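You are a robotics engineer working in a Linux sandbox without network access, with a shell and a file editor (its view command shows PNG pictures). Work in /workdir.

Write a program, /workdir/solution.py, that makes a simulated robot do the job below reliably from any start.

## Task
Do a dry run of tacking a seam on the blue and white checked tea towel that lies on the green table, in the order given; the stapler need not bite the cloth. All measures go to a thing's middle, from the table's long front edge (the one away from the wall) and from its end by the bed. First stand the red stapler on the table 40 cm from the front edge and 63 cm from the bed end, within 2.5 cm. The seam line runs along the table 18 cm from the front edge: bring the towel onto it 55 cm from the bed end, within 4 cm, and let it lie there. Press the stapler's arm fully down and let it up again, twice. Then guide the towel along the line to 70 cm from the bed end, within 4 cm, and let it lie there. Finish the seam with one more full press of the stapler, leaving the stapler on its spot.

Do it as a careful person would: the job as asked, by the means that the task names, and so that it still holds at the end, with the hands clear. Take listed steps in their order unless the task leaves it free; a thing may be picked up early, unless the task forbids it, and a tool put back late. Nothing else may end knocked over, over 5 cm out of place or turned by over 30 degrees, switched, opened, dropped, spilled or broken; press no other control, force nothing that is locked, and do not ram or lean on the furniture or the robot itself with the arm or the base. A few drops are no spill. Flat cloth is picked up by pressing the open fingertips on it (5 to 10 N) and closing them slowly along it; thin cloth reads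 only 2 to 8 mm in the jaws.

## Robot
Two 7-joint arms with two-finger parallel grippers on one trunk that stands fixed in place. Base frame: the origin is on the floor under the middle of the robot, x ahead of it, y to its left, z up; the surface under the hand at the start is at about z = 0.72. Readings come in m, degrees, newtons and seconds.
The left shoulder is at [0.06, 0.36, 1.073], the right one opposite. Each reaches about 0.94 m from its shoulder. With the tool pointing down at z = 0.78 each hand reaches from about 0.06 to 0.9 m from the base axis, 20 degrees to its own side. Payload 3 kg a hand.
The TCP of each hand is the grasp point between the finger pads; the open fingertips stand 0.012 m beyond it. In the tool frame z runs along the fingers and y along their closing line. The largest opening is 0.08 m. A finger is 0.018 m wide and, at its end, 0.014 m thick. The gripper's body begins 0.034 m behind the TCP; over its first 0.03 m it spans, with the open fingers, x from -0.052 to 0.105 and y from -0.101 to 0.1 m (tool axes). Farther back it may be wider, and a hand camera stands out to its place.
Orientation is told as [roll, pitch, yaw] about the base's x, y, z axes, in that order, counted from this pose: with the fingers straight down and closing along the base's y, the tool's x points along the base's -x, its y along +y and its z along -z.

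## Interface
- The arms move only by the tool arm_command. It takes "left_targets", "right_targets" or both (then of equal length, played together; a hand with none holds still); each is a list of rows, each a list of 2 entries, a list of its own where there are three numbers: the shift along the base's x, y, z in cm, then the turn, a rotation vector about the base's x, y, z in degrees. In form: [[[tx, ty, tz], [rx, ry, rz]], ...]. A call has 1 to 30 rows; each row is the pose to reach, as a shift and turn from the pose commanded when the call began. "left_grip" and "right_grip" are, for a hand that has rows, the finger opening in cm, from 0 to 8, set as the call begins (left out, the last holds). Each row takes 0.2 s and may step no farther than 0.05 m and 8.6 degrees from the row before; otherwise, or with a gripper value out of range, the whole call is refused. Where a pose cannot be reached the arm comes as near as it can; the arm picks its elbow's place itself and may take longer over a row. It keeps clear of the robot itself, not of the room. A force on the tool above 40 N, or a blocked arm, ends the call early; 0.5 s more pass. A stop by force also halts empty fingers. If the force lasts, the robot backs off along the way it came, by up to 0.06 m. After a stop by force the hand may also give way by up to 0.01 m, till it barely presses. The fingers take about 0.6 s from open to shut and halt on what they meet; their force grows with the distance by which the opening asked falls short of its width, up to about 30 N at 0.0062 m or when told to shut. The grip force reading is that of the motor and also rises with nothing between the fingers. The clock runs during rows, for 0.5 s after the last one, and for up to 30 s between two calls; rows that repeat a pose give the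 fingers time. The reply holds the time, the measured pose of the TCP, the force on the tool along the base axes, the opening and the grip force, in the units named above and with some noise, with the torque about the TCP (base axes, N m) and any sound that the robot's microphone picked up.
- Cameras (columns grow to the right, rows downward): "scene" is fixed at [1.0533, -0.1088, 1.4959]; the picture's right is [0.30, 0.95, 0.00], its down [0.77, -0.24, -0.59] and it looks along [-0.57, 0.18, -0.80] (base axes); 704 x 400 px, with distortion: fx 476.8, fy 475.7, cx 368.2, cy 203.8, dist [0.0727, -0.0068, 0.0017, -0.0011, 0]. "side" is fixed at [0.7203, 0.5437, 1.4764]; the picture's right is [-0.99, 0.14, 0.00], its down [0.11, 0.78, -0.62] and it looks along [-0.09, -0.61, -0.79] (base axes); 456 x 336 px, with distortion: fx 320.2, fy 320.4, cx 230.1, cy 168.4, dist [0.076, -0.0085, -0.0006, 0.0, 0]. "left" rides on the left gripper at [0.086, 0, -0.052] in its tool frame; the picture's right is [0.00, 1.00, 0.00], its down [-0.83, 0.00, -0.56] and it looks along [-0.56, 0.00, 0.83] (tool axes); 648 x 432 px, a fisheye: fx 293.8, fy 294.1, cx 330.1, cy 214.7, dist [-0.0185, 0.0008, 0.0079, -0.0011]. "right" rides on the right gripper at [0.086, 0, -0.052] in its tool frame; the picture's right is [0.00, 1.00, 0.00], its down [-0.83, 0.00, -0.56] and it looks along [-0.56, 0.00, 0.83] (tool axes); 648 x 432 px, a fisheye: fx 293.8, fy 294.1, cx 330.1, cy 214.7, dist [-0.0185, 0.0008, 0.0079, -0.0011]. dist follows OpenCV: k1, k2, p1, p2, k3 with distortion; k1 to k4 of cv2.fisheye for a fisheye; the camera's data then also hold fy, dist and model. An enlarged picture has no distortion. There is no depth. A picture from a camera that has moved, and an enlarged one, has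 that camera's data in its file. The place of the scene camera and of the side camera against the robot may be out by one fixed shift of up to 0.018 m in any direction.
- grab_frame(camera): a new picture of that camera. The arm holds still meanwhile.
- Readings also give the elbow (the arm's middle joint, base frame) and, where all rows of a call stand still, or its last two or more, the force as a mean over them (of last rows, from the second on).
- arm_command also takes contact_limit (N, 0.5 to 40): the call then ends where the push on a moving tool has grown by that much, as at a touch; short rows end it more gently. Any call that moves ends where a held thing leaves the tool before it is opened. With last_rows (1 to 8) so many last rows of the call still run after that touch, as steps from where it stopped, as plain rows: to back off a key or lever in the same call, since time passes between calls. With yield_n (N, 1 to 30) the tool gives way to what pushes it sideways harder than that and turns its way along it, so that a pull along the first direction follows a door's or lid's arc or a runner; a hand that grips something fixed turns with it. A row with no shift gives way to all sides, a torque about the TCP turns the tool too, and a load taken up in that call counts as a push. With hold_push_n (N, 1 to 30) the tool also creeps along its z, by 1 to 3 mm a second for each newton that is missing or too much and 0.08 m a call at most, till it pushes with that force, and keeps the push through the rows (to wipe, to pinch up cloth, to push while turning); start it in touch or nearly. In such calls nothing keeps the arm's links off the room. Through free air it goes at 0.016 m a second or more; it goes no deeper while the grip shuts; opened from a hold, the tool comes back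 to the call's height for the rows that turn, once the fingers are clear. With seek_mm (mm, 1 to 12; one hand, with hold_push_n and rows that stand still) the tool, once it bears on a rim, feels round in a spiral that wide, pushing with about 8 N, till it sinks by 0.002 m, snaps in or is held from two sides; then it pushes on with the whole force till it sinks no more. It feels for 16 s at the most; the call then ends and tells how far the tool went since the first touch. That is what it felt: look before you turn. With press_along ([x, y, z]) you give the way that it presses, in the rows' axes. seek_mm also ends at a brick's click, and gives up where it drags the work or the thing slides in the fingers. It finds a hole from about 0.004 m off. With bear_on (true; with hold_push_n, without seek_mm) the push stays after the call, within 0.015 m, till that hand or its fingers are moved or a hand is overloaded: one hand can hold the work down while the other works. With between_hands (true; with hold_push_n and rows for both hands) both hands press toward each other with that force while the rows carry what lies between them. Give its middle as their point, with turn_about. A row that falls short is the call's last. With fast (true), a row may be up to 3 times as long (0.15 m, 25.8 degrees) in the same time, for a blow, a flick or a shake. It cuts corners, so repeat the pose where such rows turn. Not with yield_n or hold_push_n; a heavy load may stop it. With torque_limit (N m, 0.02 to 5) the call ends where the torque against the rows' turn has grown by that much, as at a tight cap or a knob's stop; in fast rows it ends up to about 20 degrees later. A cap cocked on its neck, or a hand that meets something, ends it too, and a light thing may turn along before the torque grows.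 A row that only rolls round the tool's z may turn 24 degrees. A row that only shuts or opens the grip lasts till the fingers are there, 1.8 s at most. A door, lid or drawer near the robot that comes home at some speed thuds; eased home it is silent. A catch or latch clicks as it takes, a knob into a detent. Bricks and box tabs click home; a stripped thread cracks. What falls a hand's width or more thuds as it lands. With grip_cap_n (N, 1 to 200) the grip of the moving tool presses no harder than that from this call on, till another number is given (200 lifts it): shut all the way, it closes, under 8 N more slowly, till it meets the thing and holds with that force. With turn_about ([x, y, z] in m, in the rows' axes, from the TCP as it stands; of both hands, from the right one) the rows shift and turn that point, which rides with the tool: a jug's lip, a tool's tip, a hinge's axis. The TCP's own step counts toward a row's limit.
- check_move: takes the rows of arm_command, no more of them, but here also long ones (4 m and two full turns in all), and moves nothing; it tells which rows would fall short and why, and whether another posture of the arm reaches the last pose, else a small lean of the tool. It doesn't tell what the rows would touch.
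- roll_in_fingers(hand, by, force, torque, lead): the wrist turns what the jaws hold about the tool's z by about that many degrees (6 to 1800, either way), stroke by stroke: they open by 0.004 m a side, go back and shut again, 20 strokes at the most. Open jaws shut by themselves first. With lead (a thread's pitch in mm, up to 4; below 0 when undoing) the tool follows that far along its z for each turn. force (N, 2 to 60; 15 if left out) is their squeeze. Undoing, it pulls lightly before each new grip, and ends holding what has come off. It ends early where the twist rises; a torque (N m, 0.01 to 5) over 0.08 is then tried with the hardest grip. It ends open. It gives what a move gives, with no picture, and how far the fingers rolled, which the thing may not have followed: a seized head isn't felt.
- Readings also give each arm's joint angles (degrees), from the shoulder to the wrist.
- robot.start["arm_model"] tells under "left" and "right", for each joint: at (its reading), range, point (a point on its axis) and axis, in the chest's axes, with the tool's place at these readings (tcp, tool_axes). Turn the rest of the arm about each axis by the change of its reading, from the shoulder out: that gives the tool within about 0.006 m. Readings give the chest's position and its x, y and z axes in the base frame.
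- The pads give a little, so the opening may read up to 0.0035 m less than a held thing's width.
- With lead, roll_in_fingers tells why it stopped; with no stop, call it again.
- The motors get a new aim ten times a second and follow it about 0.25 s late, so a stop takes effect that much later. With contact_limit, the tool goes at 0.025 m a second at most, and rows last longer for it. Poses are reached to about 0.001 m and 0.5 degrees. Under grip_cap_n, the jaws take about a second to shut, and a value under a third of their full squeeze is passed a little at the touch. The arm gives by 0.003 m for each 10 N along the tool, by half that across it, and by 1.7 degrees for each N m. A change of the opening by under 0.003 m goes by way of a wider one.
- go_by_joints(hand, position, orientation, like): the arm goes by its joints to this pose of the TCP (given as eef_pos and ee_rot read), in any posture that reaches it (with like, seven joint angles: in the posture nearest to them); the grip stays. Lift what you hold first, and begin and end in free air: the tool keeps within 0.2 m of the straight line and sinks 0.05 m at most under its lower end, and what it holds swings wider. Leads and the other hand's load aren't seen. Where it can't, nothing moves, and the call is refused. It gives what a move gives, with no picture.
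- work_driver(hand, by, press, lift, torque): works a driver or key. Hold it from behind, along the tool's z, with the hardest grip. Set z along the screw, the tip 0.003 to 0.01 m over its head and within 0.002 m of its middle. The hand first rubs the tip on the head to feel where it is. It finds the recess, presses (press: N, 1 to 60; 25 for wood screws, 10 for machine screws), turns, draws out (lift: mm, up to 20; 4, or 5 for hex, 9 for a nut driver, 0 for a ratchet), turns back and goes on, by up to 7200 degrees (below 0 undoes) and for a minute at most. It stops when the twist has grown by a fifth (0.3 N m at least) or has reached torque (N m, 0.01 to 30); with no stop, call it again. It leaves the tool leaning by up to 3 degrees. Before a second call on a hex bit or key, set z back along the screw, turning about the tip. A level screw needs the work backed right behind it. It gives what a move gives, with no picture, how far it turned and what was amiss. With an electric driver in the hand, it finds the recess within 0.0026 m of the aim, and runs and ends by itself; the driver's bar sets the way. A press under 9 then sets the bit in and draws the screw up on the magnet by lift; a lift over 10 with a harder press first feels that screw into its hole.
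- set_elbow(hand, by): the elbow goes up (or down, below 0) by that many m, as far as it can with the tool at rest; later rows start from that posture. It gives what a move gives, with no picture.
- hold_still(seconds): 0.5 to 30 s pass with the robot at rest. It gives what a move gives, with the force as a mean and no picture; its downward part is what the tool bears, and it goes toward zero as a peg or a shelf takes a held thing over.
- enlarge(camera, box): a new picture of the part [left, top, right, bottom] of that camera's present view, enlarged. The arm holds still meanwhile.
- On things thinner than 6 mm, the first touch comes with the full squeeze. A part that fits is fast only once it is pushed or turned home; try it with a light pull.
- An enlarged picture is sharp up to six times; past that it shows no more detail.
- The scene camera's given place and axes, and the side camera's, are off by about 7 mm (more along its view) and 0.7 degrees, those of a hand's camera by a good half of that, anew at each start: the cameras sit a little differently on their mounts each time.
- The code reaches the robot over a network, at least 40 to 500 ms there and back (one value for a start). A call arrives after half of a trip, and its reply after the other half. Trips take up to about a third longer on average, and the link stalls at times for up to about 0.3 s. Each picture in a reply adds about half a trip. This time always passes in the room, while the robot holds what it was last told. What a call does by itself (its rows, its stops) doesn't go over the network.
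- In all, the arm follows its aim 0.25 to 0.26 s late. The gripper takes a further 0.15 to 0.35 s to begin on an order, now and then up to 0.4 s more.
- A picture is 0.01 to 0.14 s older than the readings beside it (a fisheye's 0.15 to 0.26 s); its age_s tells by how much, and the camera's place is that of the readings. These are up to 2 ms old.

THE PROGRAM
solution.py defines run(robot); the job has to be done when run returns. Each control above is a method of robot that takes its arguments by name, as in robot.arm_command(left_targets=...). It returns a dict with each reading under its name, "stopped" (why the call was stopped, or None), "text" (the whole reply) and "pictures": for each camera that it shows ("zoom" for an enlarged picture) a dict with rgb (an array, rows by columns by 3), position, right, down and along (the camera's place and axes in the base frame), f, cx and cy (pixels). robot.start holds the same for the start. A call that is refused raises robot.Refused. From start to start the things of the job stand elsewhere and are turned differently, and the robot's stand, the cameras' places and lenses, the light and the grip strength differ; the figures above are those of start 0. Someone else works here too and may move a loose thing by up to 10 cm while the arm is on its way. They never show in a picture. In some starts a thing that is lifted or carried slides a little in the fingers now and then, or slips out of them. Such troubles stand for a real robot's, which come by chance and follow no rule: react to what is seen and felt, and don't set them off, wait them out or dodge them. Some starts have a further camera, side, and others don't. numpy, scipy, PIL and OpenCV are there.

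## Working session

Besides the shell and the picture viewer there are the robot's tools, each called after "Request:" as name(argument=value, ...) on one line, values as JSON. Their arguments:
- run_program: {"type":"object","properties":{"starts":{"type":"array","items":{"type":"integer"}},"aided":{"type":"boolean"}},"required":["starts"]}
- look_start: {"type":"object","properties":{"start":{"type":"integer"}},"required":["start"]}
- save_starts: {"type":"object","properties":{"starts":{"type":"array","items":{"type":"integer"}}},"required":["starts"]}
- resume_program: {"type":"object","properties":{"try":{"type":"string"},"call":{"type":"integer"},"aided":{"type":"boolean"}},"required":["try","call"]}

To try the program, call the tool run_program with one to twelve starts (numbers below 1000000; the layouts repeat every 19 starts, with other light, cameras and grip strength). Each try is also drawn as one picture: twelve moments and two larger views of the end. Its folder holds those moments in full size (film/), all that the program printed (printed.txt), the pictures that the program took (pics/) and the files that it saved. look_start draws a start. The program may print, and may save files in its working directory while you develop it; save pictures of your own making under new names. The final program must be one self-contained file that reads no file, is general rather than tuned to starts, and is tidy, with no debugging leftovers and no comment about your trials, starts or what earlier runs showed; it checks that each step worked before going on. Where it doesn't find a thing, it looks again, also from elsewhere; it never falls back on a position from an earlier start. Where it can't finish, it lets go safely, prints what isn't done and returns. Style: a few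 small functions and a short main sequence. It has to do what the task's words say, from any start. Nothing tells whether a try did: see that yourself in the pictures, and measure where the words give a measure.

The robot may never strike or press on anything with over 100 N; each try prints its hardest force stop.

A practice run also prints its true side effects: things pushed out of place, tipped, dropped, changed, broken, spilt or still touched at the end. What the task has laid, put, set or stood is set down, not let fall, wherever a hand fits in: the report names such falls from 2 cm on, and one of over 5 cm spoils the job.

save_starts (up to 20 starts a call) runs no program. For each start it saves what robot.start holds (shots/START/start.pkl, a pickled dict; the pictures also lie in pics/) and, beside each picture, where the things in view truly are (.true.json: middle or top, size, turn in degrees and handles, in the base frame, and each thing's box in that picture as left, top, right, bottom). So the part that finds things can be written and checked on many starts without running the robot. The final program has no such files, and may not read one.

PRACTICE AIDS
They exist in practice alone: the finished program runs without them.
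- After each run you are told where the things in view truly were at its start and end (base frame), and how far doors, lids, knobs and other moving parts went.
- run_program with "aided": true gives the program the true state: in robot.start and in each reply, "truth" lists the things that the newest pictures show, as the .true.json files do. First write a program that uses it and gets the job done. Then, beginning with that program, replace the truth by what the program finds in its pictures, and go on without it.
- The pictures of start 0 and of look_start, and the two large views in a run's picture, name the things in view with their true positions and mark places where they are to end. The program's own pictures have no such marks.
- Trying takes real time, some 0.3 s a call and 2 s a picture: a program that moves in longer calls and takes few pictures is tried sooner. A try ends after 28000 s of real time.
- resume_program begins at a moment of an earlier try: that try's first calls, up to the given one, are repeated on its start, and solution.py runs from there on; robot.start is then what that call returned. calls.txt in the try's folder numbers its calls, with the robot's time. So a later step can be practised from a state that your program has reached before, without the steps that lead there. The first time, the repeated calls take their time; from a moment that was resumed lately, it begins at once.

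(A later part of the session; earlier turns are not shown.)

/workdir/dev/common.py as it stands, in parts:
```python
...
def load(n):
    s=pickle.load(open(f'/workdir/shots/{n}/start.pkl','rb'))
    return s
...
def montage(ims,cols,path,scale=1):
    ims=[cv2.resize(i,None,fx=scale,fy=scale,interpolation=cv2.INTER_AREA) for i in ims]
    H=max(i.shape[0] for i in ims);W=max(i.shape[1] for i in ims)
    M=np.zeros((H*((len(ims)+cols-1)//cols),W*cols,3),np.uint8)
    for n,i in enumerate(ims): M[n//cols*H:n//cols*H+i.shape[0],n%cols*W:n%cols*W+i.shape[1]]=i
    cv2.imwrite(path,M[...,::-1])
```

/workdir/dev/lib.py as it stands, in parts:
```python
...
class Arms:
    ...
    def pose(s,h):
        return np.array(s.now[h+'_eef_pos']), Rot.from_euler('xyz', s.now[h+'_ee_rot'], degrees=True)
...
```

View /workdir/dev/o.png

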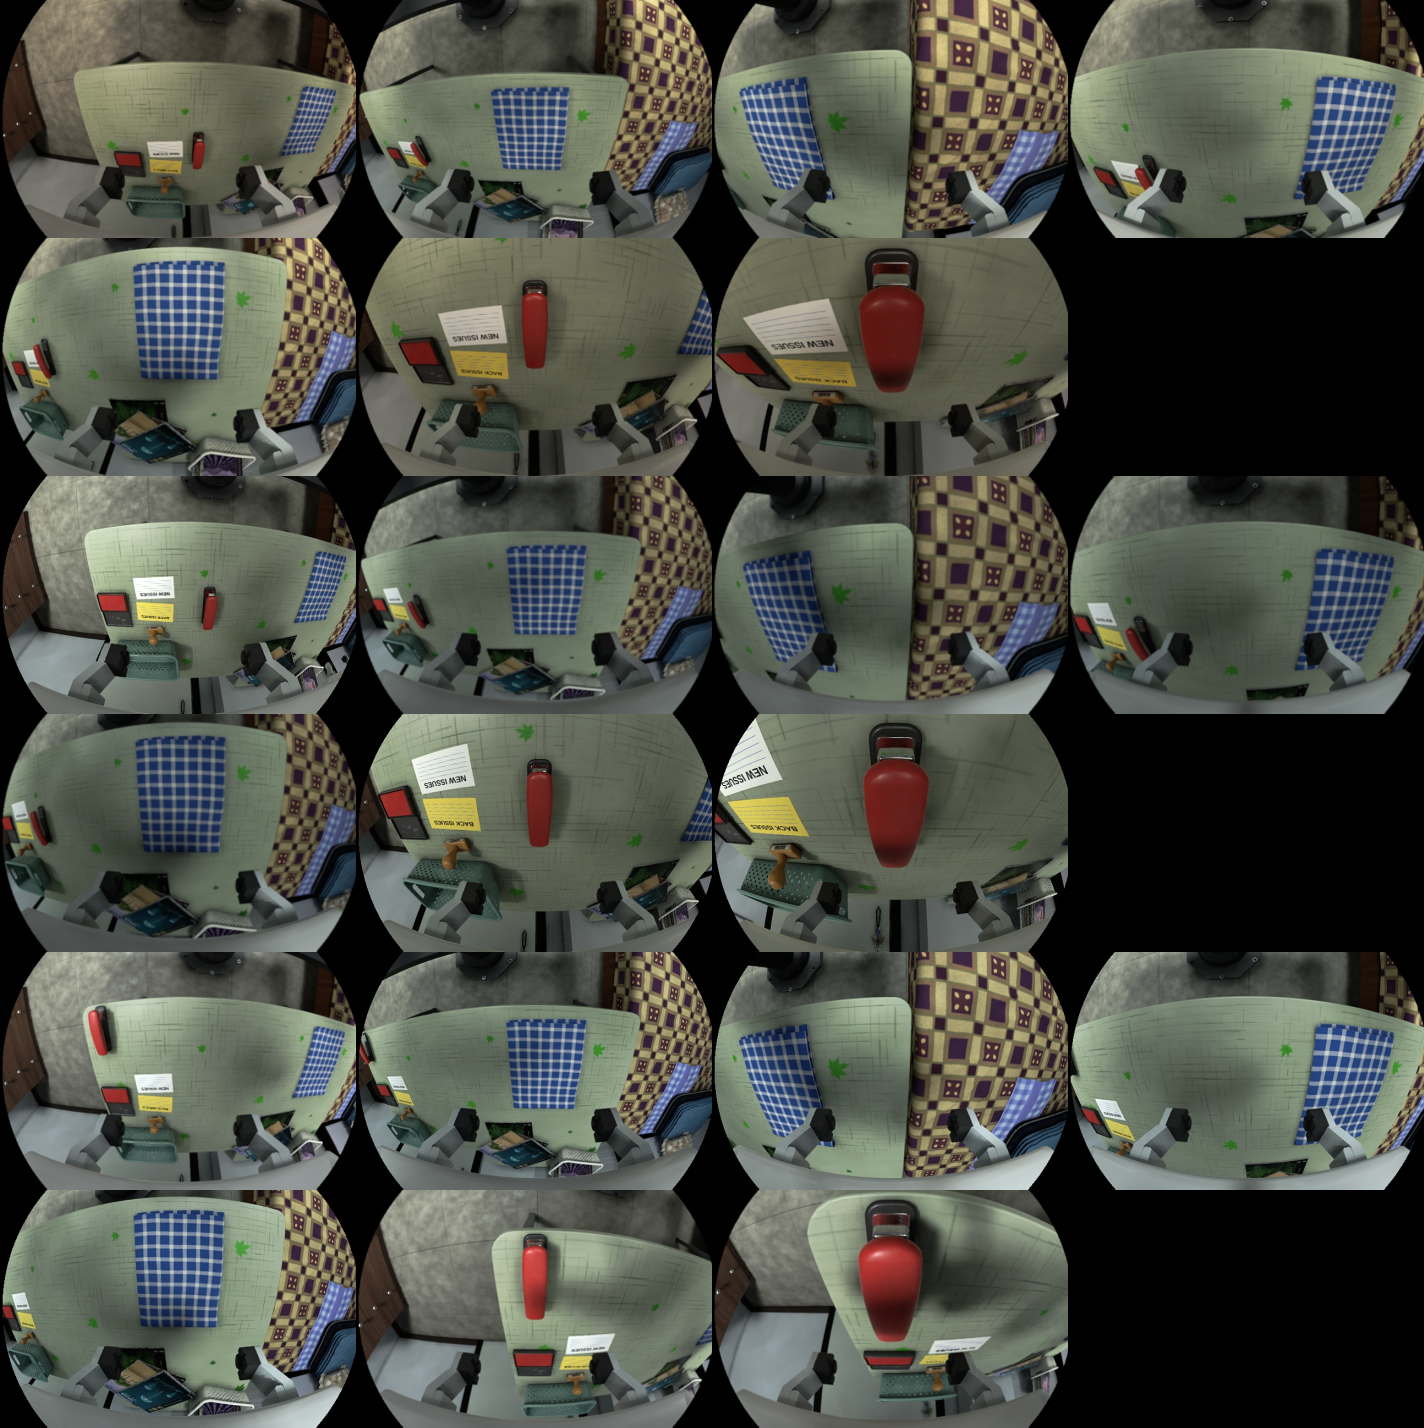

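```bash
cd /workdir; cat > dev/see.py <<'E'
"""Dry run of tacking a seam: stand the stapler, slide the towel, press, slide, press."""
from collections import namedtuple

import cv2
import numpy as np
from scipy.optimize import least_squares
from scipy.spatial.transform import Rotation

TABLE_Z = 0.72

# Cross-sections of the stapler's red cap from nose to hinge: place, half width, bottom, top.
CAP = [(-0.066, 0.008, 0.037, 0.052), (-0.058, 0.0145, 0.033, 0.058),
       (-0.035, 0.0165, 0.030, 0.061), (0.000, 0.017, 0.026, 0.058),
       (0.040, 0.0165, 0.019, 0.050), (0.065, 0.015, 0.015, 0.037),
       (0.071, 0.008, 0.015, 0.033)]
CAP_POINTS = np.array([(x, side * y, z) for x, half, low, top in CAP for side in (-1, 1)
                       for y, z in ((half, low), (half, top - 0.007), (half / 2, top))])

CELL = 0.002
GRID = np.stack(np.meshgrid(np.arange(0.1, 1.1, CELL), np.arange(-0.9, 1.0, CELL),
                            indexing="ij"), -1)

Table = namedtuple("Table", "corner inward along")
Stapler = namedtuple("Stapler", "middle heading misfit")  # heading: from nose to hinge
Towel = namedtuple("Towel", "middle heading cells")  # heading: of its long sides


def unit(degrees):
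    return np.array([np.cos(np.radians(degrees)), np.sin(np.radians(degrees))])


def bearing(vector):
    return np.degrees(np.arctan2(vector[1], vector[0]))


def wrap(degrees, period=360):
    return (degrees + period / 2) % period - period / 2


def project(pic, points):
    """Pixels of base-frame points in a hand camera's fisheye picture."""
    x, y, z = ((points - pic["position"]) @ pic[axis] for axis in ("right", "down", "along"))
    radius = np.hypot(x, y) + 1e-9
    angle = np.arctan2(radius, z)
    scale = angle * np.polyval([*pic["dist"][::-1], 1], angle ** 2) / radius
    return np.stack([pic["f"] * x * scale + pic["cx"], pic["fy"] * y * scale + pic["cy"]], -1)


def ray(pic, pixel):
    """Rough direction in which a pixel looks."""
    x, y = (pixel - np.array([pic["cx"], pic["cy"]])) / pic["f"]
    angle = np.hypot(x, y)
    return (x * pic["right"] + y * pic["down"]) * np.sinc(angle / np.pi) + np.cos(angle) * pic["along"]


def log_colour(rgb, blur):
    return np.log(cv2.GaussianBlur(rgb.astype(np.float32), (0, 0), blur) + 4)


def morph(mask, operation, size):
    disc = cv2.getStructuringElement(cv2.MORPH_ELLIPSE, (size, size))
    return cv2.morphologyEx(mask.astype(np.uint8), operation, disc)


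def outlines(mask):
    found = cv2.findContours(mask, cv2.RETR_EXTERNAL, cv2.CHAIN_APPROX_NONE)[0]
    return sorted(found, key=cv2.contourArea, reverse=True)


def filled(outline):
    return cv2.drawContours(np.zeros(GRID.shape[:2], np.uint8), [outline], 0, 1, -1) > 0


def top_view(pic, z):
    """Red and blue relative to green on the plane z, and the cells seen clear of the fingers."""
    u, v = project(pic, np.insert(GRID, 2, z, axis=2)).astype(np.float32).transpose(2, 0, 1)
    seen = (np.hypot(u - pic["cx"], v - pic["cy"]) < pic["f"]) & (v < pic["cy"] + 0.21 * pic["f"])
    seen &= (v > 1) & (u > 1) & (u < pic["rgb"].shape[1] - 2)
    colour = cv2.remap(log_colour(pic["rgb"], 1.5), u, v, cv2.INTER_LINEAR)
    return colour[..., ::2] - colour[..., 1:2], seen


def fit_line(points):
    """The points that lie on the best supported straight line."""
    if len(points) < 40:
        return points[:0]
    best = points[:0]
    for a, b in zip(points[::3], points[len(points) // 3::3]):
        near = points[abs((points - a) @ unit(bearing(b - a) + 90)) < 0.003]
        best = max(best, near, key=len)
    return best


def table_edges(pic):
    """Points of the table's front edge and of its bed end in one picture."""
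    tint, seen = top_view(pic, TABLE_Z)
    greenness = -tint[seen].max(1)
    green = np.median(tint[seen][greenness > np.percentile(greenness, 75)], 0)
    top = morph(seen & (np.linalg.norm(tint - green, axis=2) < 0.07), cv2.MORPH_OPEN, 5)
    top = filled(outlines(top)[0])
    seen = morph(seen, cv2.MORPH_ERODE, 9) > 0
    front = [(top[:, j].argmax(), j) for j in np.flatnonzero(top.any(0))]
    end = [(i, -1 - top[i, ::-1].argmax()) for i in np.flatnonzero(top.any(1))]
    global DBG; DBG=top
    return [fit_line(np.array([GRID[c] for c in cells if seen[c]])) for cells in (front, end)]


def towel_cells(pic):
    """Cells of the table plane that show the blue check, and the cells seen at all."""
    tint, seen = top_view(pic, TABLE_Z + 0.004)
    blueness = tint[..., 1] - tint[..., 0]
    blue = seen & (blueness > 0.6) & (tint[..., 1] > 0.25)
    return morph(morph(blue, cv2.MORPH_CLOSE, 15), cv2.MORPH_OPEN, 9), seen


def fit_stapler(pic, outline):
    """The pose at which the red cap best explains an outline."""
    directions = unit(np.arange(0, 360, 15))
    extent = (outline @ directions).max(0) + 0.5
    sight = ray(pic, outline.mean(0))
    distance = (TABLE_Z + 0.042 - pic["position"][2]) / min(sight[2], -0.1)
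    guess = (pic["position"] + distance * sight)[:2]

    def misfit(pose):
        cap = Rotation.from_euler("z", pose[2]).apply(CAP_POINTS) + [*pose[:2], TABLE_Z]
        return ((project(pic, cap) @ directions).max(0) - extent) * distance / pic["f"]

    fits = [least_squares(misfit, [*guess, turn], x_scale=[1, 1, 15], max_nfev=20)
            for turn in np.radians(np.arange(0, 360, 60))]
    global FITS; FITS=[(wrap(np.degrees(f.x[2])),np.sqrt(np.mean(f.fun ** 2))) for f in fits]
    best = min(fits, key=lambda fit: fit.cost)
    return Stapler(best.x[:2], wrap(np.degrees(best.x[2])), np.sqrt(np.mean(best.fun ** 2)))


def red_outlines(pic):
    colour = log_colour(pic["rgb"], 0.8)
    red = (colour[..., 0] - colour[..., 1] > 0.55) & (colour[..., 1] - colour[..., 2] < 0.45)
    return [o[:, 0] for o in outlines(morph(red, cv2.MORPH_OPEN, 5))[:8] if cv2.contourArea(o) > 150]
E
cat > dev/t1.py <<'E'
import sys,time; sys.path.insert(0,'dev')
from common import *
import see
from see import *
ims=[]
np.set_printoptions(precision=1,suppress=True,linewidth=200)
for n in [19,20,22,24,25,29,32,35]:
    D=pickle.load(open(f'runs/006_start{n}/pics.pkl','rb')); T=D['T']
    t=T['green table']['top']; f=t[0]-.3565; e=t[1]+.6105
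    s=f'{n} '
    for k in ['oL','corner','mid']:
        F,E=table_edges(D[k]); ims.append(np.dstack([see.DBG*255]*3).astype(np.uint8))
        s+=f'| {k} F{len(F)} {1000*(F[:,0].mean()-f):.0f} {np.degrees(np.polyfit(F[:,1],F[:,0],1)[0]):.1f}d'
        if len(E): s+=f' E{len(E)} {1000*(E[:,1].mean()-e):.0f} '
    m,seen=towel_cells(D['towel']); c=filled(outlines(m)[0]); ims.append(np.dstack([m*255,c*255,seen*80]).astype(np.uint8))
    print(s,'towel',1000*(GRID[c].mean(0)-T['tea towel']['centre'][:2]),round(c.sum()*CELL**2,4))
    for k in ['oR','oL','stap','pre']:
        R=[]
        t0=time.time()
        for o in red_outlines(D[k]):
            st=fit_stapler(D[k],o); alt=min([m for h,m in see.FITS if abs(wrap(h-st.heading))>90] or [1])
            R.append((st.misfit,st,alt))
        R.sort(key=lambda r:r[0])
        if R:
            _,st,alt=R[0]
            print('    ',k,1000*(st.middle-T['stapler']['centre'][:2]),f'h={st.heading:.1f} m={st.misfit*1000:.1f} flip={alt*1000:.1f} others',np.array([r[0]*1000 for r in R[1:3]]),f'{time.time()-t0:.2f}s')
montage(ims,4,'dev/o.png',0.3)
E
python3 dev/t1.py
```

```text
19 | oL F271 -10 0.3d E139 1 | corner F195 -5 0.1d E93 1 | mid F367 -4 0.1d towel [ 5.  -7.5] 0.0732
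     oR [ 2.3 -6.8] h=0.5 m=1.7 flip=8.0 others [6.2] 0.06s
     oL [  9.5 -15.8] h=-2.4 m=2.8 flip=9.2 others [3.1] 0.06s
     stap [ 4.4 -3.1] h=-0.3 m=2.5 flip=4.3 others [4.5] 0.05s
     pre [ 5.6 -1.8] h=-0.7 m=1.5 flip=5.3 others [ 5.3 26.4] 0.08s
20 | oL F383 -9 -0.3d E167 6 | corner F195 -4 -0.5d E93 5 | mid F374 -5 -0.3d towel [-0.1 -1.2] 0.0717
     oR [-0.  -3.8] h=176.1 m=2.2 flip=2.5 others [6.2] 0.06s
     oL [ 1.8 -1.3] h=-1.1 m=2.7 flip=3.7 others [3.] 0.05s
     stap [ 3.4 -0.1] h=-0.6 m=2.2 flip=4.4 others [3.9] 0.04s
     pre [ 2.3 -0.8] h=-0.7 m=1.1 flip=5.5 others [ 6.5 26.8] 0.08s
22 | oL F430 -20 0.3d E148 -6 | corner F194 -11 0.0d E93 4 | mid F348 -9 0.4d towel [-5.2 -6. ] 0.0721
     oR [-3.  -5.7] h=-0.8 m=1.6 flip=4.2 others [8.1] 0.05s
     oL [ -7. -11.] h=0.2 m=1.9 flip=4.5 others [3.4] 0.04s
     stap [ 0.9 -3.2] h=-0.5 m=2.1 flip=4.3 others [6.2] 0.04s
     pre [ 1.9 -1.6] h=-1.4 m=1.0 flip=5.5 others [ 5.9 26.7] 0.07s
24 | oL F383 -11 -0.3d E169 -4 | corner F192 -4 -1.0d E97 2 | mid F360 -7 -0.4d towel [-1.6 -5.4] 0.07
     oR [6.8 2.7] h=1.1 m=2.3 flip=6.3 others [6.8] 0.05s
     oL [ 4.8 -3.8] h=-3.5 m=3.2 flip=9.1 others [3.5] 0.05s
     stap [7.2 2.7] h=-0.3 m=2.6 flip=4.2 others [5.4] 0.05s
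     pre [5.6 2.3] h=-0.8 m=1.7 flip=5.0 others [16.5 26.6] 0.09s
25 | oL F374 -12 0.4d E189 -2 | corner F191 -10 0.3d E95 5 | mid F354 -8 0.6d towel [-3.8 -0.8] 0.0688
     oR [ 0.  -2.7] h=-0.9 m=1.7 flip=6.6 others [5.8] 0.06s
     oL [-14.1  18.6] h=-134.6 m=1.8 flip=3.5 others [2.2] 0.04s
     stap [3.4 0.3] h=-0.9 m=1.3 flip=5.4 others [8.5] 0.05s
     pre [5.4 2.3] h=-1.6 m=1.0 flip=6.0 others [ 6.6 27.8] 0.07s
29 | oL F331 -17 -0.4d E165 3 | corner F191 -11 -1.1d E100 5 | mid F305 -12 -0.5d towel [-7.8 -3.4] 0.0707
     oR [2.2 4.1] h=171.9 m=2.0 flip=3.1 others [7.1] 0.05s
     oL [-3.3 -6. ] h=-0.1 m=1.7 flip=2.3 others [3.5] 0.04s
     stap [8.2 2.6] h=179.7 m=3.0 flip=3.5 others [4.6] 0.04s
     pre [5.3 1. ] h=-1.7 m=2.1 flip=4.9 others [ 5.9 25.3] 0.06s
32 | oL F424 -13 0.6d E196 -1 | corner F192 -10 -0.1d E93 6 | mid F361 -8 0.7d towel [-5.3 -0.3] 0.069
     oR [11.6 11.2] h=-1.8 m=1.9 flip=7.9 others [8.6] 0.06s
     oL [-11.    3.1] h=-1.4 m=2.4 flip=9.8 others [4.2] 0.06s
     stap [16.2  8. ] h=178.6 m=2.5 flip=4.6 others [5.7] 0.05s
     pre [5.1 5.3] h=-2.3 m=2.7 flip=4.7 others [ 5.8 25.7] 0.08s
35 | oL F422 -18 0.3d E169 -11 | corner F190 -11 -0.4d E96 -0 | mid F368 -11 0.2d towel [-9.1 -8.6] 0.0708
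     oR [ 2.2 -6.9] h=-0.5 m=1.3 flip=2.9 others [6.4] 0.05s
     oL [215.5  35.5] h=-91.0 m=2.3 flip=11.5 others [4.1] 0.04s
     stap [ 3.  -3.7] h=-0.4 m=1.4 flip=5.3 others [8.2] 0.05s
     pre [ 5.2 -2.3] h=-0.4 m=1.1 flip=5.8 others [ 6.1 27.2] 0.07s
```

View /workdir/dev/o.png

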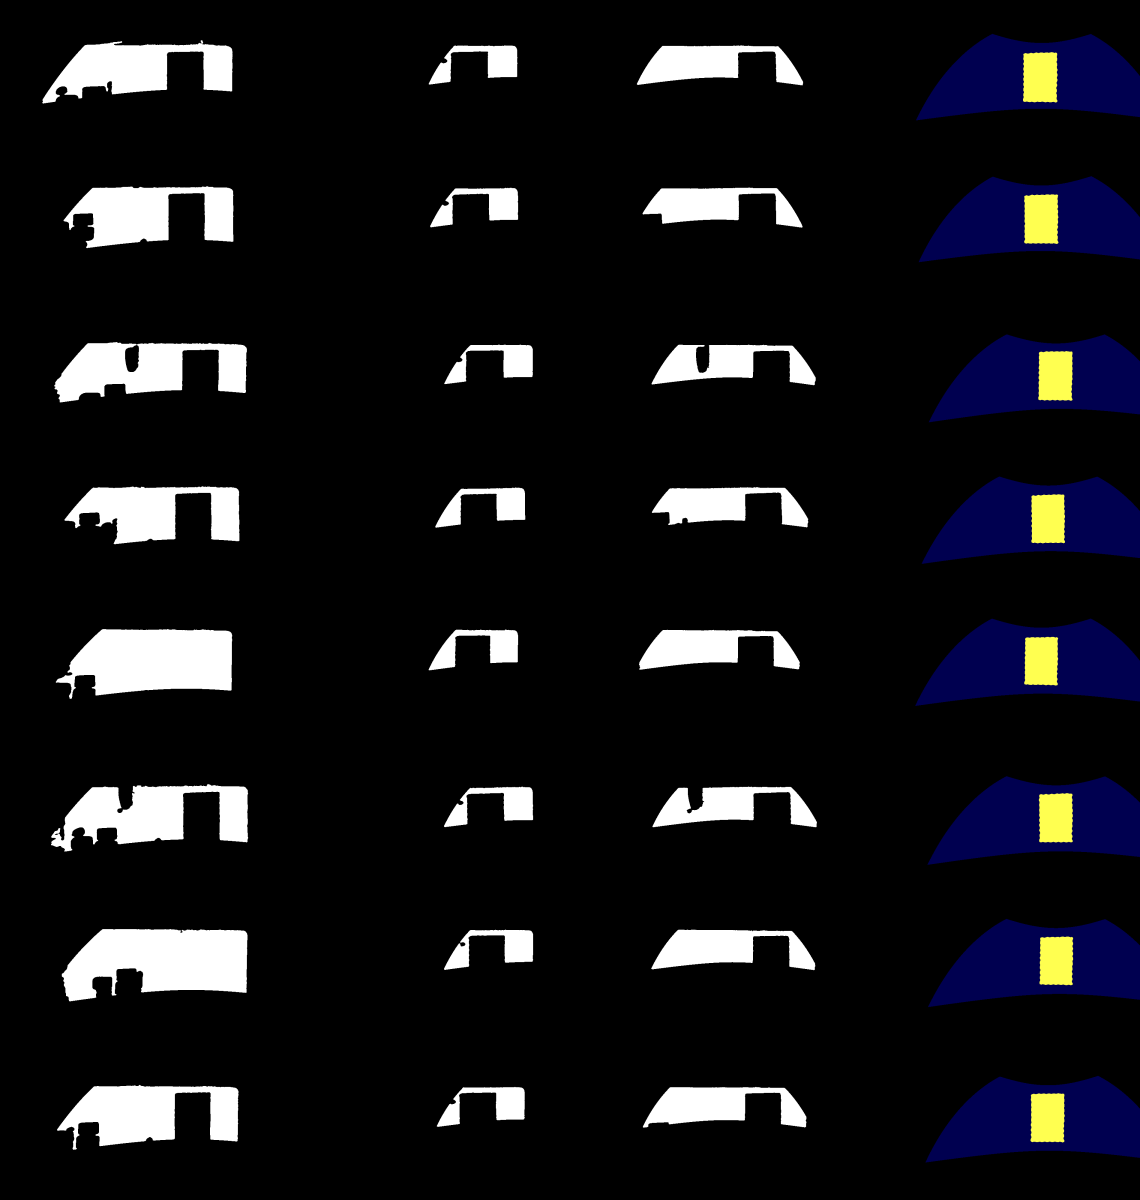

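```bash
cd /workdir; cat > dev/t2.py <<'E'
import sys,time; sys.path.insert(0,'dev')
from common import *
from see import *
ims=[]
for k in ['oR','stap','pre']:
  for n in [19,20,22,24,25,29,32,35]:
    D=pickle.load(open(f'runs/006_start{n}/pics.pkl','rb')); T=D['T']
    p=D[k]; c=np.array([*T['stapler']['centre'][:2],.72])
    im=np.clip(p['rgb']*1.6,0,255).astype(np.uint8)
    uv=project(p,CAP_POINTS+c); m=uv.mean(0); r=np.ptp(uv,axis=0).max()*0.75; s=160/r
    M=np.array([[s,0,90-s*m[0]],[0,s,160-s*m[1]]])
    im=cv2.warpAffine(im,M,(180,320))
    tr=lambda q:np.round(q@M[:,:2].T+M[:,2]).astype(np.int32)
    for o in red_outlines(p): cv2.polylines(im,[tr(o)],True,(0,255,255))
    cv2.polylines(im,[cv2.convexHull(tr(uv))],True,(255,255,0))
    ims.append(im)
montage(ims,8,'dev/o.png')
E
python3 dev/t2.py
```

```text
(no output)
```

View /workdir/dev/o.png

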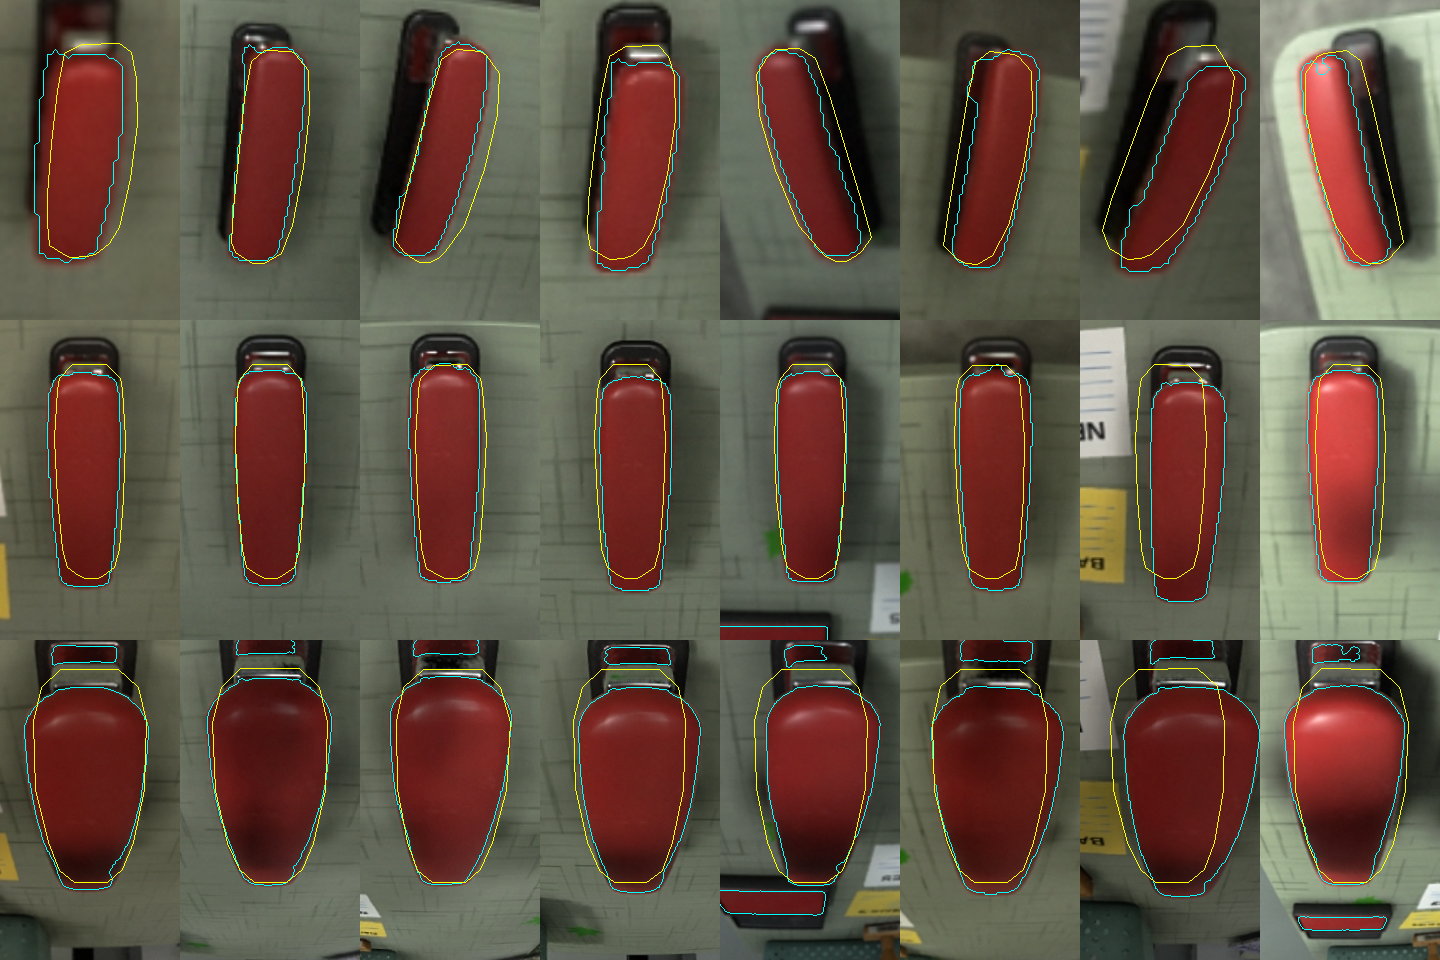

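```bash
cd /workdir; cat > dev/t3.py <<'E'
import sys,time; sys.path.insert(0,'dev')
from common import *
from see import *
dirs=unit(np.arange(0,360,15))
sets=[]
def add(pics,T):
    c=np.array([*T['stapler']['centre'][:2],.72]); L=[]
    for p in pics:
        m=project(p,CAP_POINTS+c).mean(0)
        o=min(red_outlines(p),key=lambda o:np.linalg.norm(o.mean(0)-m))
        L.append((p,(o@dirs).max(0)+.5))
    sets.append((c,L))
for n in [19,20,22,24,25,29,32,35]:
    D=pickle.load(open(f'runs/006_start{n}/pics.pkl','rb')); add([D[k] for k in ['oR','stap','pre']],D['T'])
    if n in (20,22,29,32): add([D['oL'],D['towel']],D['T'])
pics,T=pickle.load(open('runs/003_start15/pics.pkl','rb')); add(pics,T)
C0=np.array(CAP)
def pts(C): return np.array([(x, side * y, z) for x, half, low, top in C for side in (-1, 1) for y, z in ((half, low), (half, top - 0.007), (half / 2, top))])
def res(v):
    C=v[:C0.size].reshape(C0.shape); P=pts(C); r=[(C-C0).ravel()/0.004]
    for (c,L),e in zip(sets,v[C0.size:].reshape(-1,6)):
        r+= [e[:3]/0.0025*3,e[3:]/0.005*3]
        for p,ext in L:
            A=np.array([p['right'],p['down'],p['along']]); B=Rotation.from_rotvec(e[3:]).as_matrix()@A
            q=dict(p,position=p['position']+e[:3]@A,right=B[0],down=B[1],along=B[2])
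            r.append((project(q,P+c)@dirs).max(0)-ext)
    return np.concatenate(r)
f=least_squares(res,np.r_[C0.ravel(),np.zeros(6*len(sets))],loss='soft_l1',x_scale=0.002,max_nfev=40)
np.set_printoptions(precision=1,suppress=True,linewidth=200)
print(np.sqrt(np.mean(f.fun**2))); print(f.x[:C0.size].reshape(C0.shape)*1000); print(f.x[C0.size:].reshape(-1,6)*1000)
E
python3 dev/t3.py
```

```text
1.5200754485661205
[[-66.6   6.7  42.3  55.1]
 [-60.7  15.6  45.7  57.8]
 [-34.2  11.9  34.9  59.8]
 [ -9.6  17.2  37.8  57.9]
 [ 42.4  14.6  25.8  49.6]
 [ 68.1  16.3  33.8  40.8]
 [ 71.6   5.2  21.2  37.9]]
[[  0.1  -4.   -0.6   7.7 -11.5  -0.4]
 [ -0.2  -0.6  -1.1   4.8  -4.4  -0.8]
 [  0.2  -0.1  -1.6   0.7   2.6  -0.6]
 [ -0.6  -0.3  -1.1   7.6 -13.3  -7.6]
 [  3.5   5.3   0.2   5.4  -6.9   1.3]
 [ -2.7  -3.4  -0.4  -1.3  -0.2  -0.4]
 [ -4.4  -1.   -5.5   4.8 -13.6   3.5]
 [ -2.   -5.    3.5   7.7   0.1  -1.2]
 [  1.    0.6   0.1   7.8  -0.8  -0.4]
 [ -6.4  -4.9   4.7  -4.1  -1.6  -0.8]
 [ -0.2   1.4  -2.4  17.3   1.8   2.6]
 [  1.2  -1.1  -4.9   3.9  -8.7  -0.4]
 [  1.5  -1.5  -2.7  12.7  -0.    1.9]]
```

```bash
cd /workdir; python3 - <<'E'
import re
s=open('dev/see.py').read()
a=s.index('CAP = ['); b=s.index('CAP_POINTS')
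s=s[:a]+'''CAP = [(-0.066, 0.007, 0.042, 0.055), (-0.061, 0.015, 0.043, 0.058),
       (-0.035, 0.0165, 0.039, 0.060), (-0.005, 0.017, 0.035, 0.058),
       (0.042, 0.0165, 0.028, 0.050), (0.069, 0.0155, 0.029, 0.041),
       (0.072, 0.006, 0.024, 0.038)]
'''+s[b:]
s=s.replace('''+ [*pose[:2], TABLE_Z]
        return ((project(pic, cap) @ directions).max(0) - extent) * distance / pic["f"]
''','''+ [*pose[:2], TABLE_Z + pose[3]]
        gaps = ((project(pic, cap) @ directions).max(0) - extent) * distance / pic["f"]
        return np.append(gaps, 0.5 * pose[3])
''').replace('[*guess, turn], x_scale=[1, 1, 15]','[*guess, turn, 0], x_scale=[1, 1, 15, 1]')
open('dev/see.py','w').write(s)
E
python3 dev/t1.py | grep -v '|' | sort -s -k1,1
python3 - <<'E'
import sys; sys.path.insert(0,'/workdir/dev')
from common import *
import see
from see import *
np.set_printoptions(precision=2,suppress=True,linewidth=200)
pics,T=pickle.load(open('runs/003_start15/pics.pkl','rb'))
for p in pics:
    R=[]
    for o in red_outlines(p):
        st=fit_stapler(p,o); alt=min([m for h,m in see.FITS if abs(wrap(h-st.heading))>90] or [1]); R.append((st.misfit,st,alt))
    R.sort(key=lambda r:r[0]); _,st,alt=R[0]
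    print(1000*(st.middle-T['stapler']['centre'][:2]),f'h={st.heading:.1f} m={st.misfit*1000:.1f} flip={alt*1000:.1f} others',np.array([r[0]*1000 for r in R[1:3]]))
for n in [19,20,22,24,25,29,32,35]:
    D=pickle.load(open(f'runs/006_start{n}/pics.pkl','rb')); T=D['T']
    t=T['green table']['top']; f=t[0]-.3565-.008; e=t[1]+.6105
    for k in ['oR','mid']:
        tint,seen=top_view(D[k],.72)
        X,Y=GRID[...,0],GRID[...,1]
        band=seen&(Y<e-0.15)&(Y>e-1)
        a=tint[band&(X>f+.008)&(X<f+.03)]; b=tint[band&(X<f-.012)&(X>f-.04)]
        print(n,k,'table',np.median(a,0),np.percentile(a,90,0)-np.percentile(a,10,0),'floor',np.median(b,0),np.percentile(b,90,0)-np.percentile(b,10,0))
E
```

```text
     oL [ 13.4 -22.2] h=-0.6 m=1.8 flip=6.2 others [4.] 0.06s
     oL [ 2.2 -5. ] h=1.4 m=1.5 flip=2.3 others [4.6] 0.05s
     oL [ -7.8 -11.1] h=1.0 m=1.0 flip=2.9 others [4.4] 0.05s
     oL [ 10.4 -13.9] h=-1.6 m=2.2 flip=5.8 others [5.] 0.06s
     oL [-13.5  18.5] h=-137.7 m=1.9 flip=3.0 others [3.2] 0.06s
     oL [-4.4 -4.7] h=1.7 m=0.9 flip=1.5 others [4.6] 0.05s
     oL [-7.5 -1.3] h=-0.9 m=1.7 flip=6.2 others [5.4] 0.05s
     oL [210.6  46.8] h=-90.0 m=3.4 flip=8.8 others [4.8] 0.06s
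     oR [-3.9 -7.6] h=1.1 m=1.0 flip=5.3 others [6.6] 0.06s
     oR [-6.3 -5.8] h=1.2 m=1.2 flip=2.1 others [6.7] 0.05s
     oR [-4.  -5.6] h=-0.5 m=1.0 flip=2.9 others [7.5] 0.05s
     oR [0.3 0.9] h=1.8 m=1.2 flip=4.3 others [7.2] 0.05s
     oR [ 0.9 -5.1] h=-0.7 m=1.3 flip=4.2 others [6.2] 0.07s
     oR [-3.4 -2. ] h=1.0 m=1.9 flip=2.1 others [7.] 0.06s
     oR [8.5 9.6] h=-1.0 m=0.8 flip=5.0 others [7.9] 0.05s
     oR [ 1.2 -6.9] h=-0.2 m=0.8 flip=2.1 others [6.6] 0.05s
     pre [ 2.8 -1.7] h=-0.7 m=0.6 flip=3.3 others [ 2.7 16.6] 0.10s
     pre [ 1.  -0.9] h=-0.7 m=0.5 flip=3.2 others [ 3.  16.8] 0.10s
     pre [ 0.9 -1.4] h=-1.0 m=0.5 flip=3.2 others [ 2.8 16.8] 0.09s
     pre [2.4 2.6] h=-0.1 m=0.6 flip=3.1 others [ 8.6 16.8] 0.10s
     pre [4.7 2.4] h=-1.2 m=0.6 flip=3.2 others [ 4.3 17.6] 0.10s
     pre [0.4 1.4] h=-0.6 m=0.7 flip=3.3 others [ 2.8 15.9] 0.09s
     pre [-0.7  5.7] h=-0.6 m=0.9 flip=3.4 others [ 3.9 16.2] 0.09s
     pre [ 4.4 -2.3] h=-0.4 m=0.6 flip=3.3 others [ 3.8 17.2] 0.09s
     stap [ 0.9 -3. ] h=-0.5 m=0.5 flip=2.5 others [5.3] 0.05s
     stap [ 0.3 -0.1] h=-0.5 m=0.4 flip=2.5 others [3.7] 0.05s
     stap [-1.7 -3.2] h=-0.6 m=0.4 flip=2.5 others [5.5] 0.04s
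     stap [3.3 2.8] h=-0.1 m=0.5 flip=2.5 others [6.4] 0.05s
     stap [2.2 0.3] h=-0.9 m=0.5 flip=2.9 others [6.4] 0.06s
     stap [-1.4  2.7] h=-0.4 m=1.0 flip=2.0 others [4.4] 0.04s
     stap [3.3 7.3] h=-0.3 m=1.4 flip=1.7 others [6.6] 0.05s
     stap [ 1.6 -3.7] h=-0.5 m=0.5 flip=3.0 others [6.4] 0.04s
[-2.28 -1.69] h=-0.3 m=0.4 flip=0.6 others []
[ 0.81 -1.55] h=-0.2 m=0.6 flip=3.0 others [5.89]
[ 4.05 -1.99] h=-0.1 m=0.9 flip=4.3 others [ 4.93 18.55]
[1.34 3.47] h=-1.2 m=1.0 flip=1.4 others [5.22]
[0.67 1.65] h=-0.2 m=0.5 flip=0.8 others [6.71]
[1.87 1.64] h=-1.0 m=0.7 flip=2.6 others [ 6.27 19.73]
[ 0.47 -3.23] h=0.9 m=0.7 flip=2.4 others [ 4.54 20.32]
[-1.55 -4.03] h=-0.4 m=1.0 flip=1.4 others [4.3]
[-1.56 -1.2 ] h=-0.3 m=0.7 flip=0.9 others [5.84]
[-2.02 -2.  ] h=-0.2 m=0.4 flip=1.8 others []
19 oR table [-0.01 -0.23] [0.02 0.07] floor [ 0.06 -0.18] [0.47 0.29]
19 mid table [-0.07 -0.19] [0.02 0.08] floor [-0.01 -0.13] [0.29 0.28]
20 oR table [-0.07 -0.15] [0.03 0.04] floor [-0.01 -0.1 ] [0.51 0.3 ]
20 mid table [-0.08 -0.15] [0.03 0.06] floor [-0.01 -0.09] [0.31 0.27]
22 oR table [-0.07 -0.15] [0.03 0.03] floor [-0.02 -0.11] [0.49 0.28]
22 mid table [-0.09 -0.16] [0.05 0.05] floor [-0.02 -0.09] [0.32 0.28]
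24 oR table [-0.07 -0.16] [0.02 0.03] floor [-0.01 -0.12] [0.52 0.35]
24 mid table [-0.11 -0.15] [0.02 0.03] floor [-0.04 -0.09] [0.3  0.26]
25 oR table [-0.09 -0.12] [0.02 0.03] floor [-0.03 -0.06] [0.51 0.27]
25 mid table [-0.12 -0.14] [0.02 0.04] floor [-0.06 -0.07] [0.28 0.27]
29 oR table [-0.04 -0.21] [0.08 0.06] floor [ 0.03 -0.2 ] [0.52 0.16]
29 mid table [-0.05 -0.24] [0.09 0.07] floor [ 0.02 -0.22] [0.4  0.25]
32 oR table [-0.05 -0.18] [0.03 0.07] floor [ 0.02 -0.11] [0.12 0.11]
32 mid table [-0.02 -0.2 ] [0.02 0.05] floor [ 0.05 -0.14] [0.31 0.27]
35 oR table [-0.09 -0.16] [0.02 0.03] floor [-0.02 -0.09] [0.51 0.37]
35 mid table [-0.12 -0.15] [0.02 0.03] floor [-0.04 -0.09] [0.3  0.28]
```

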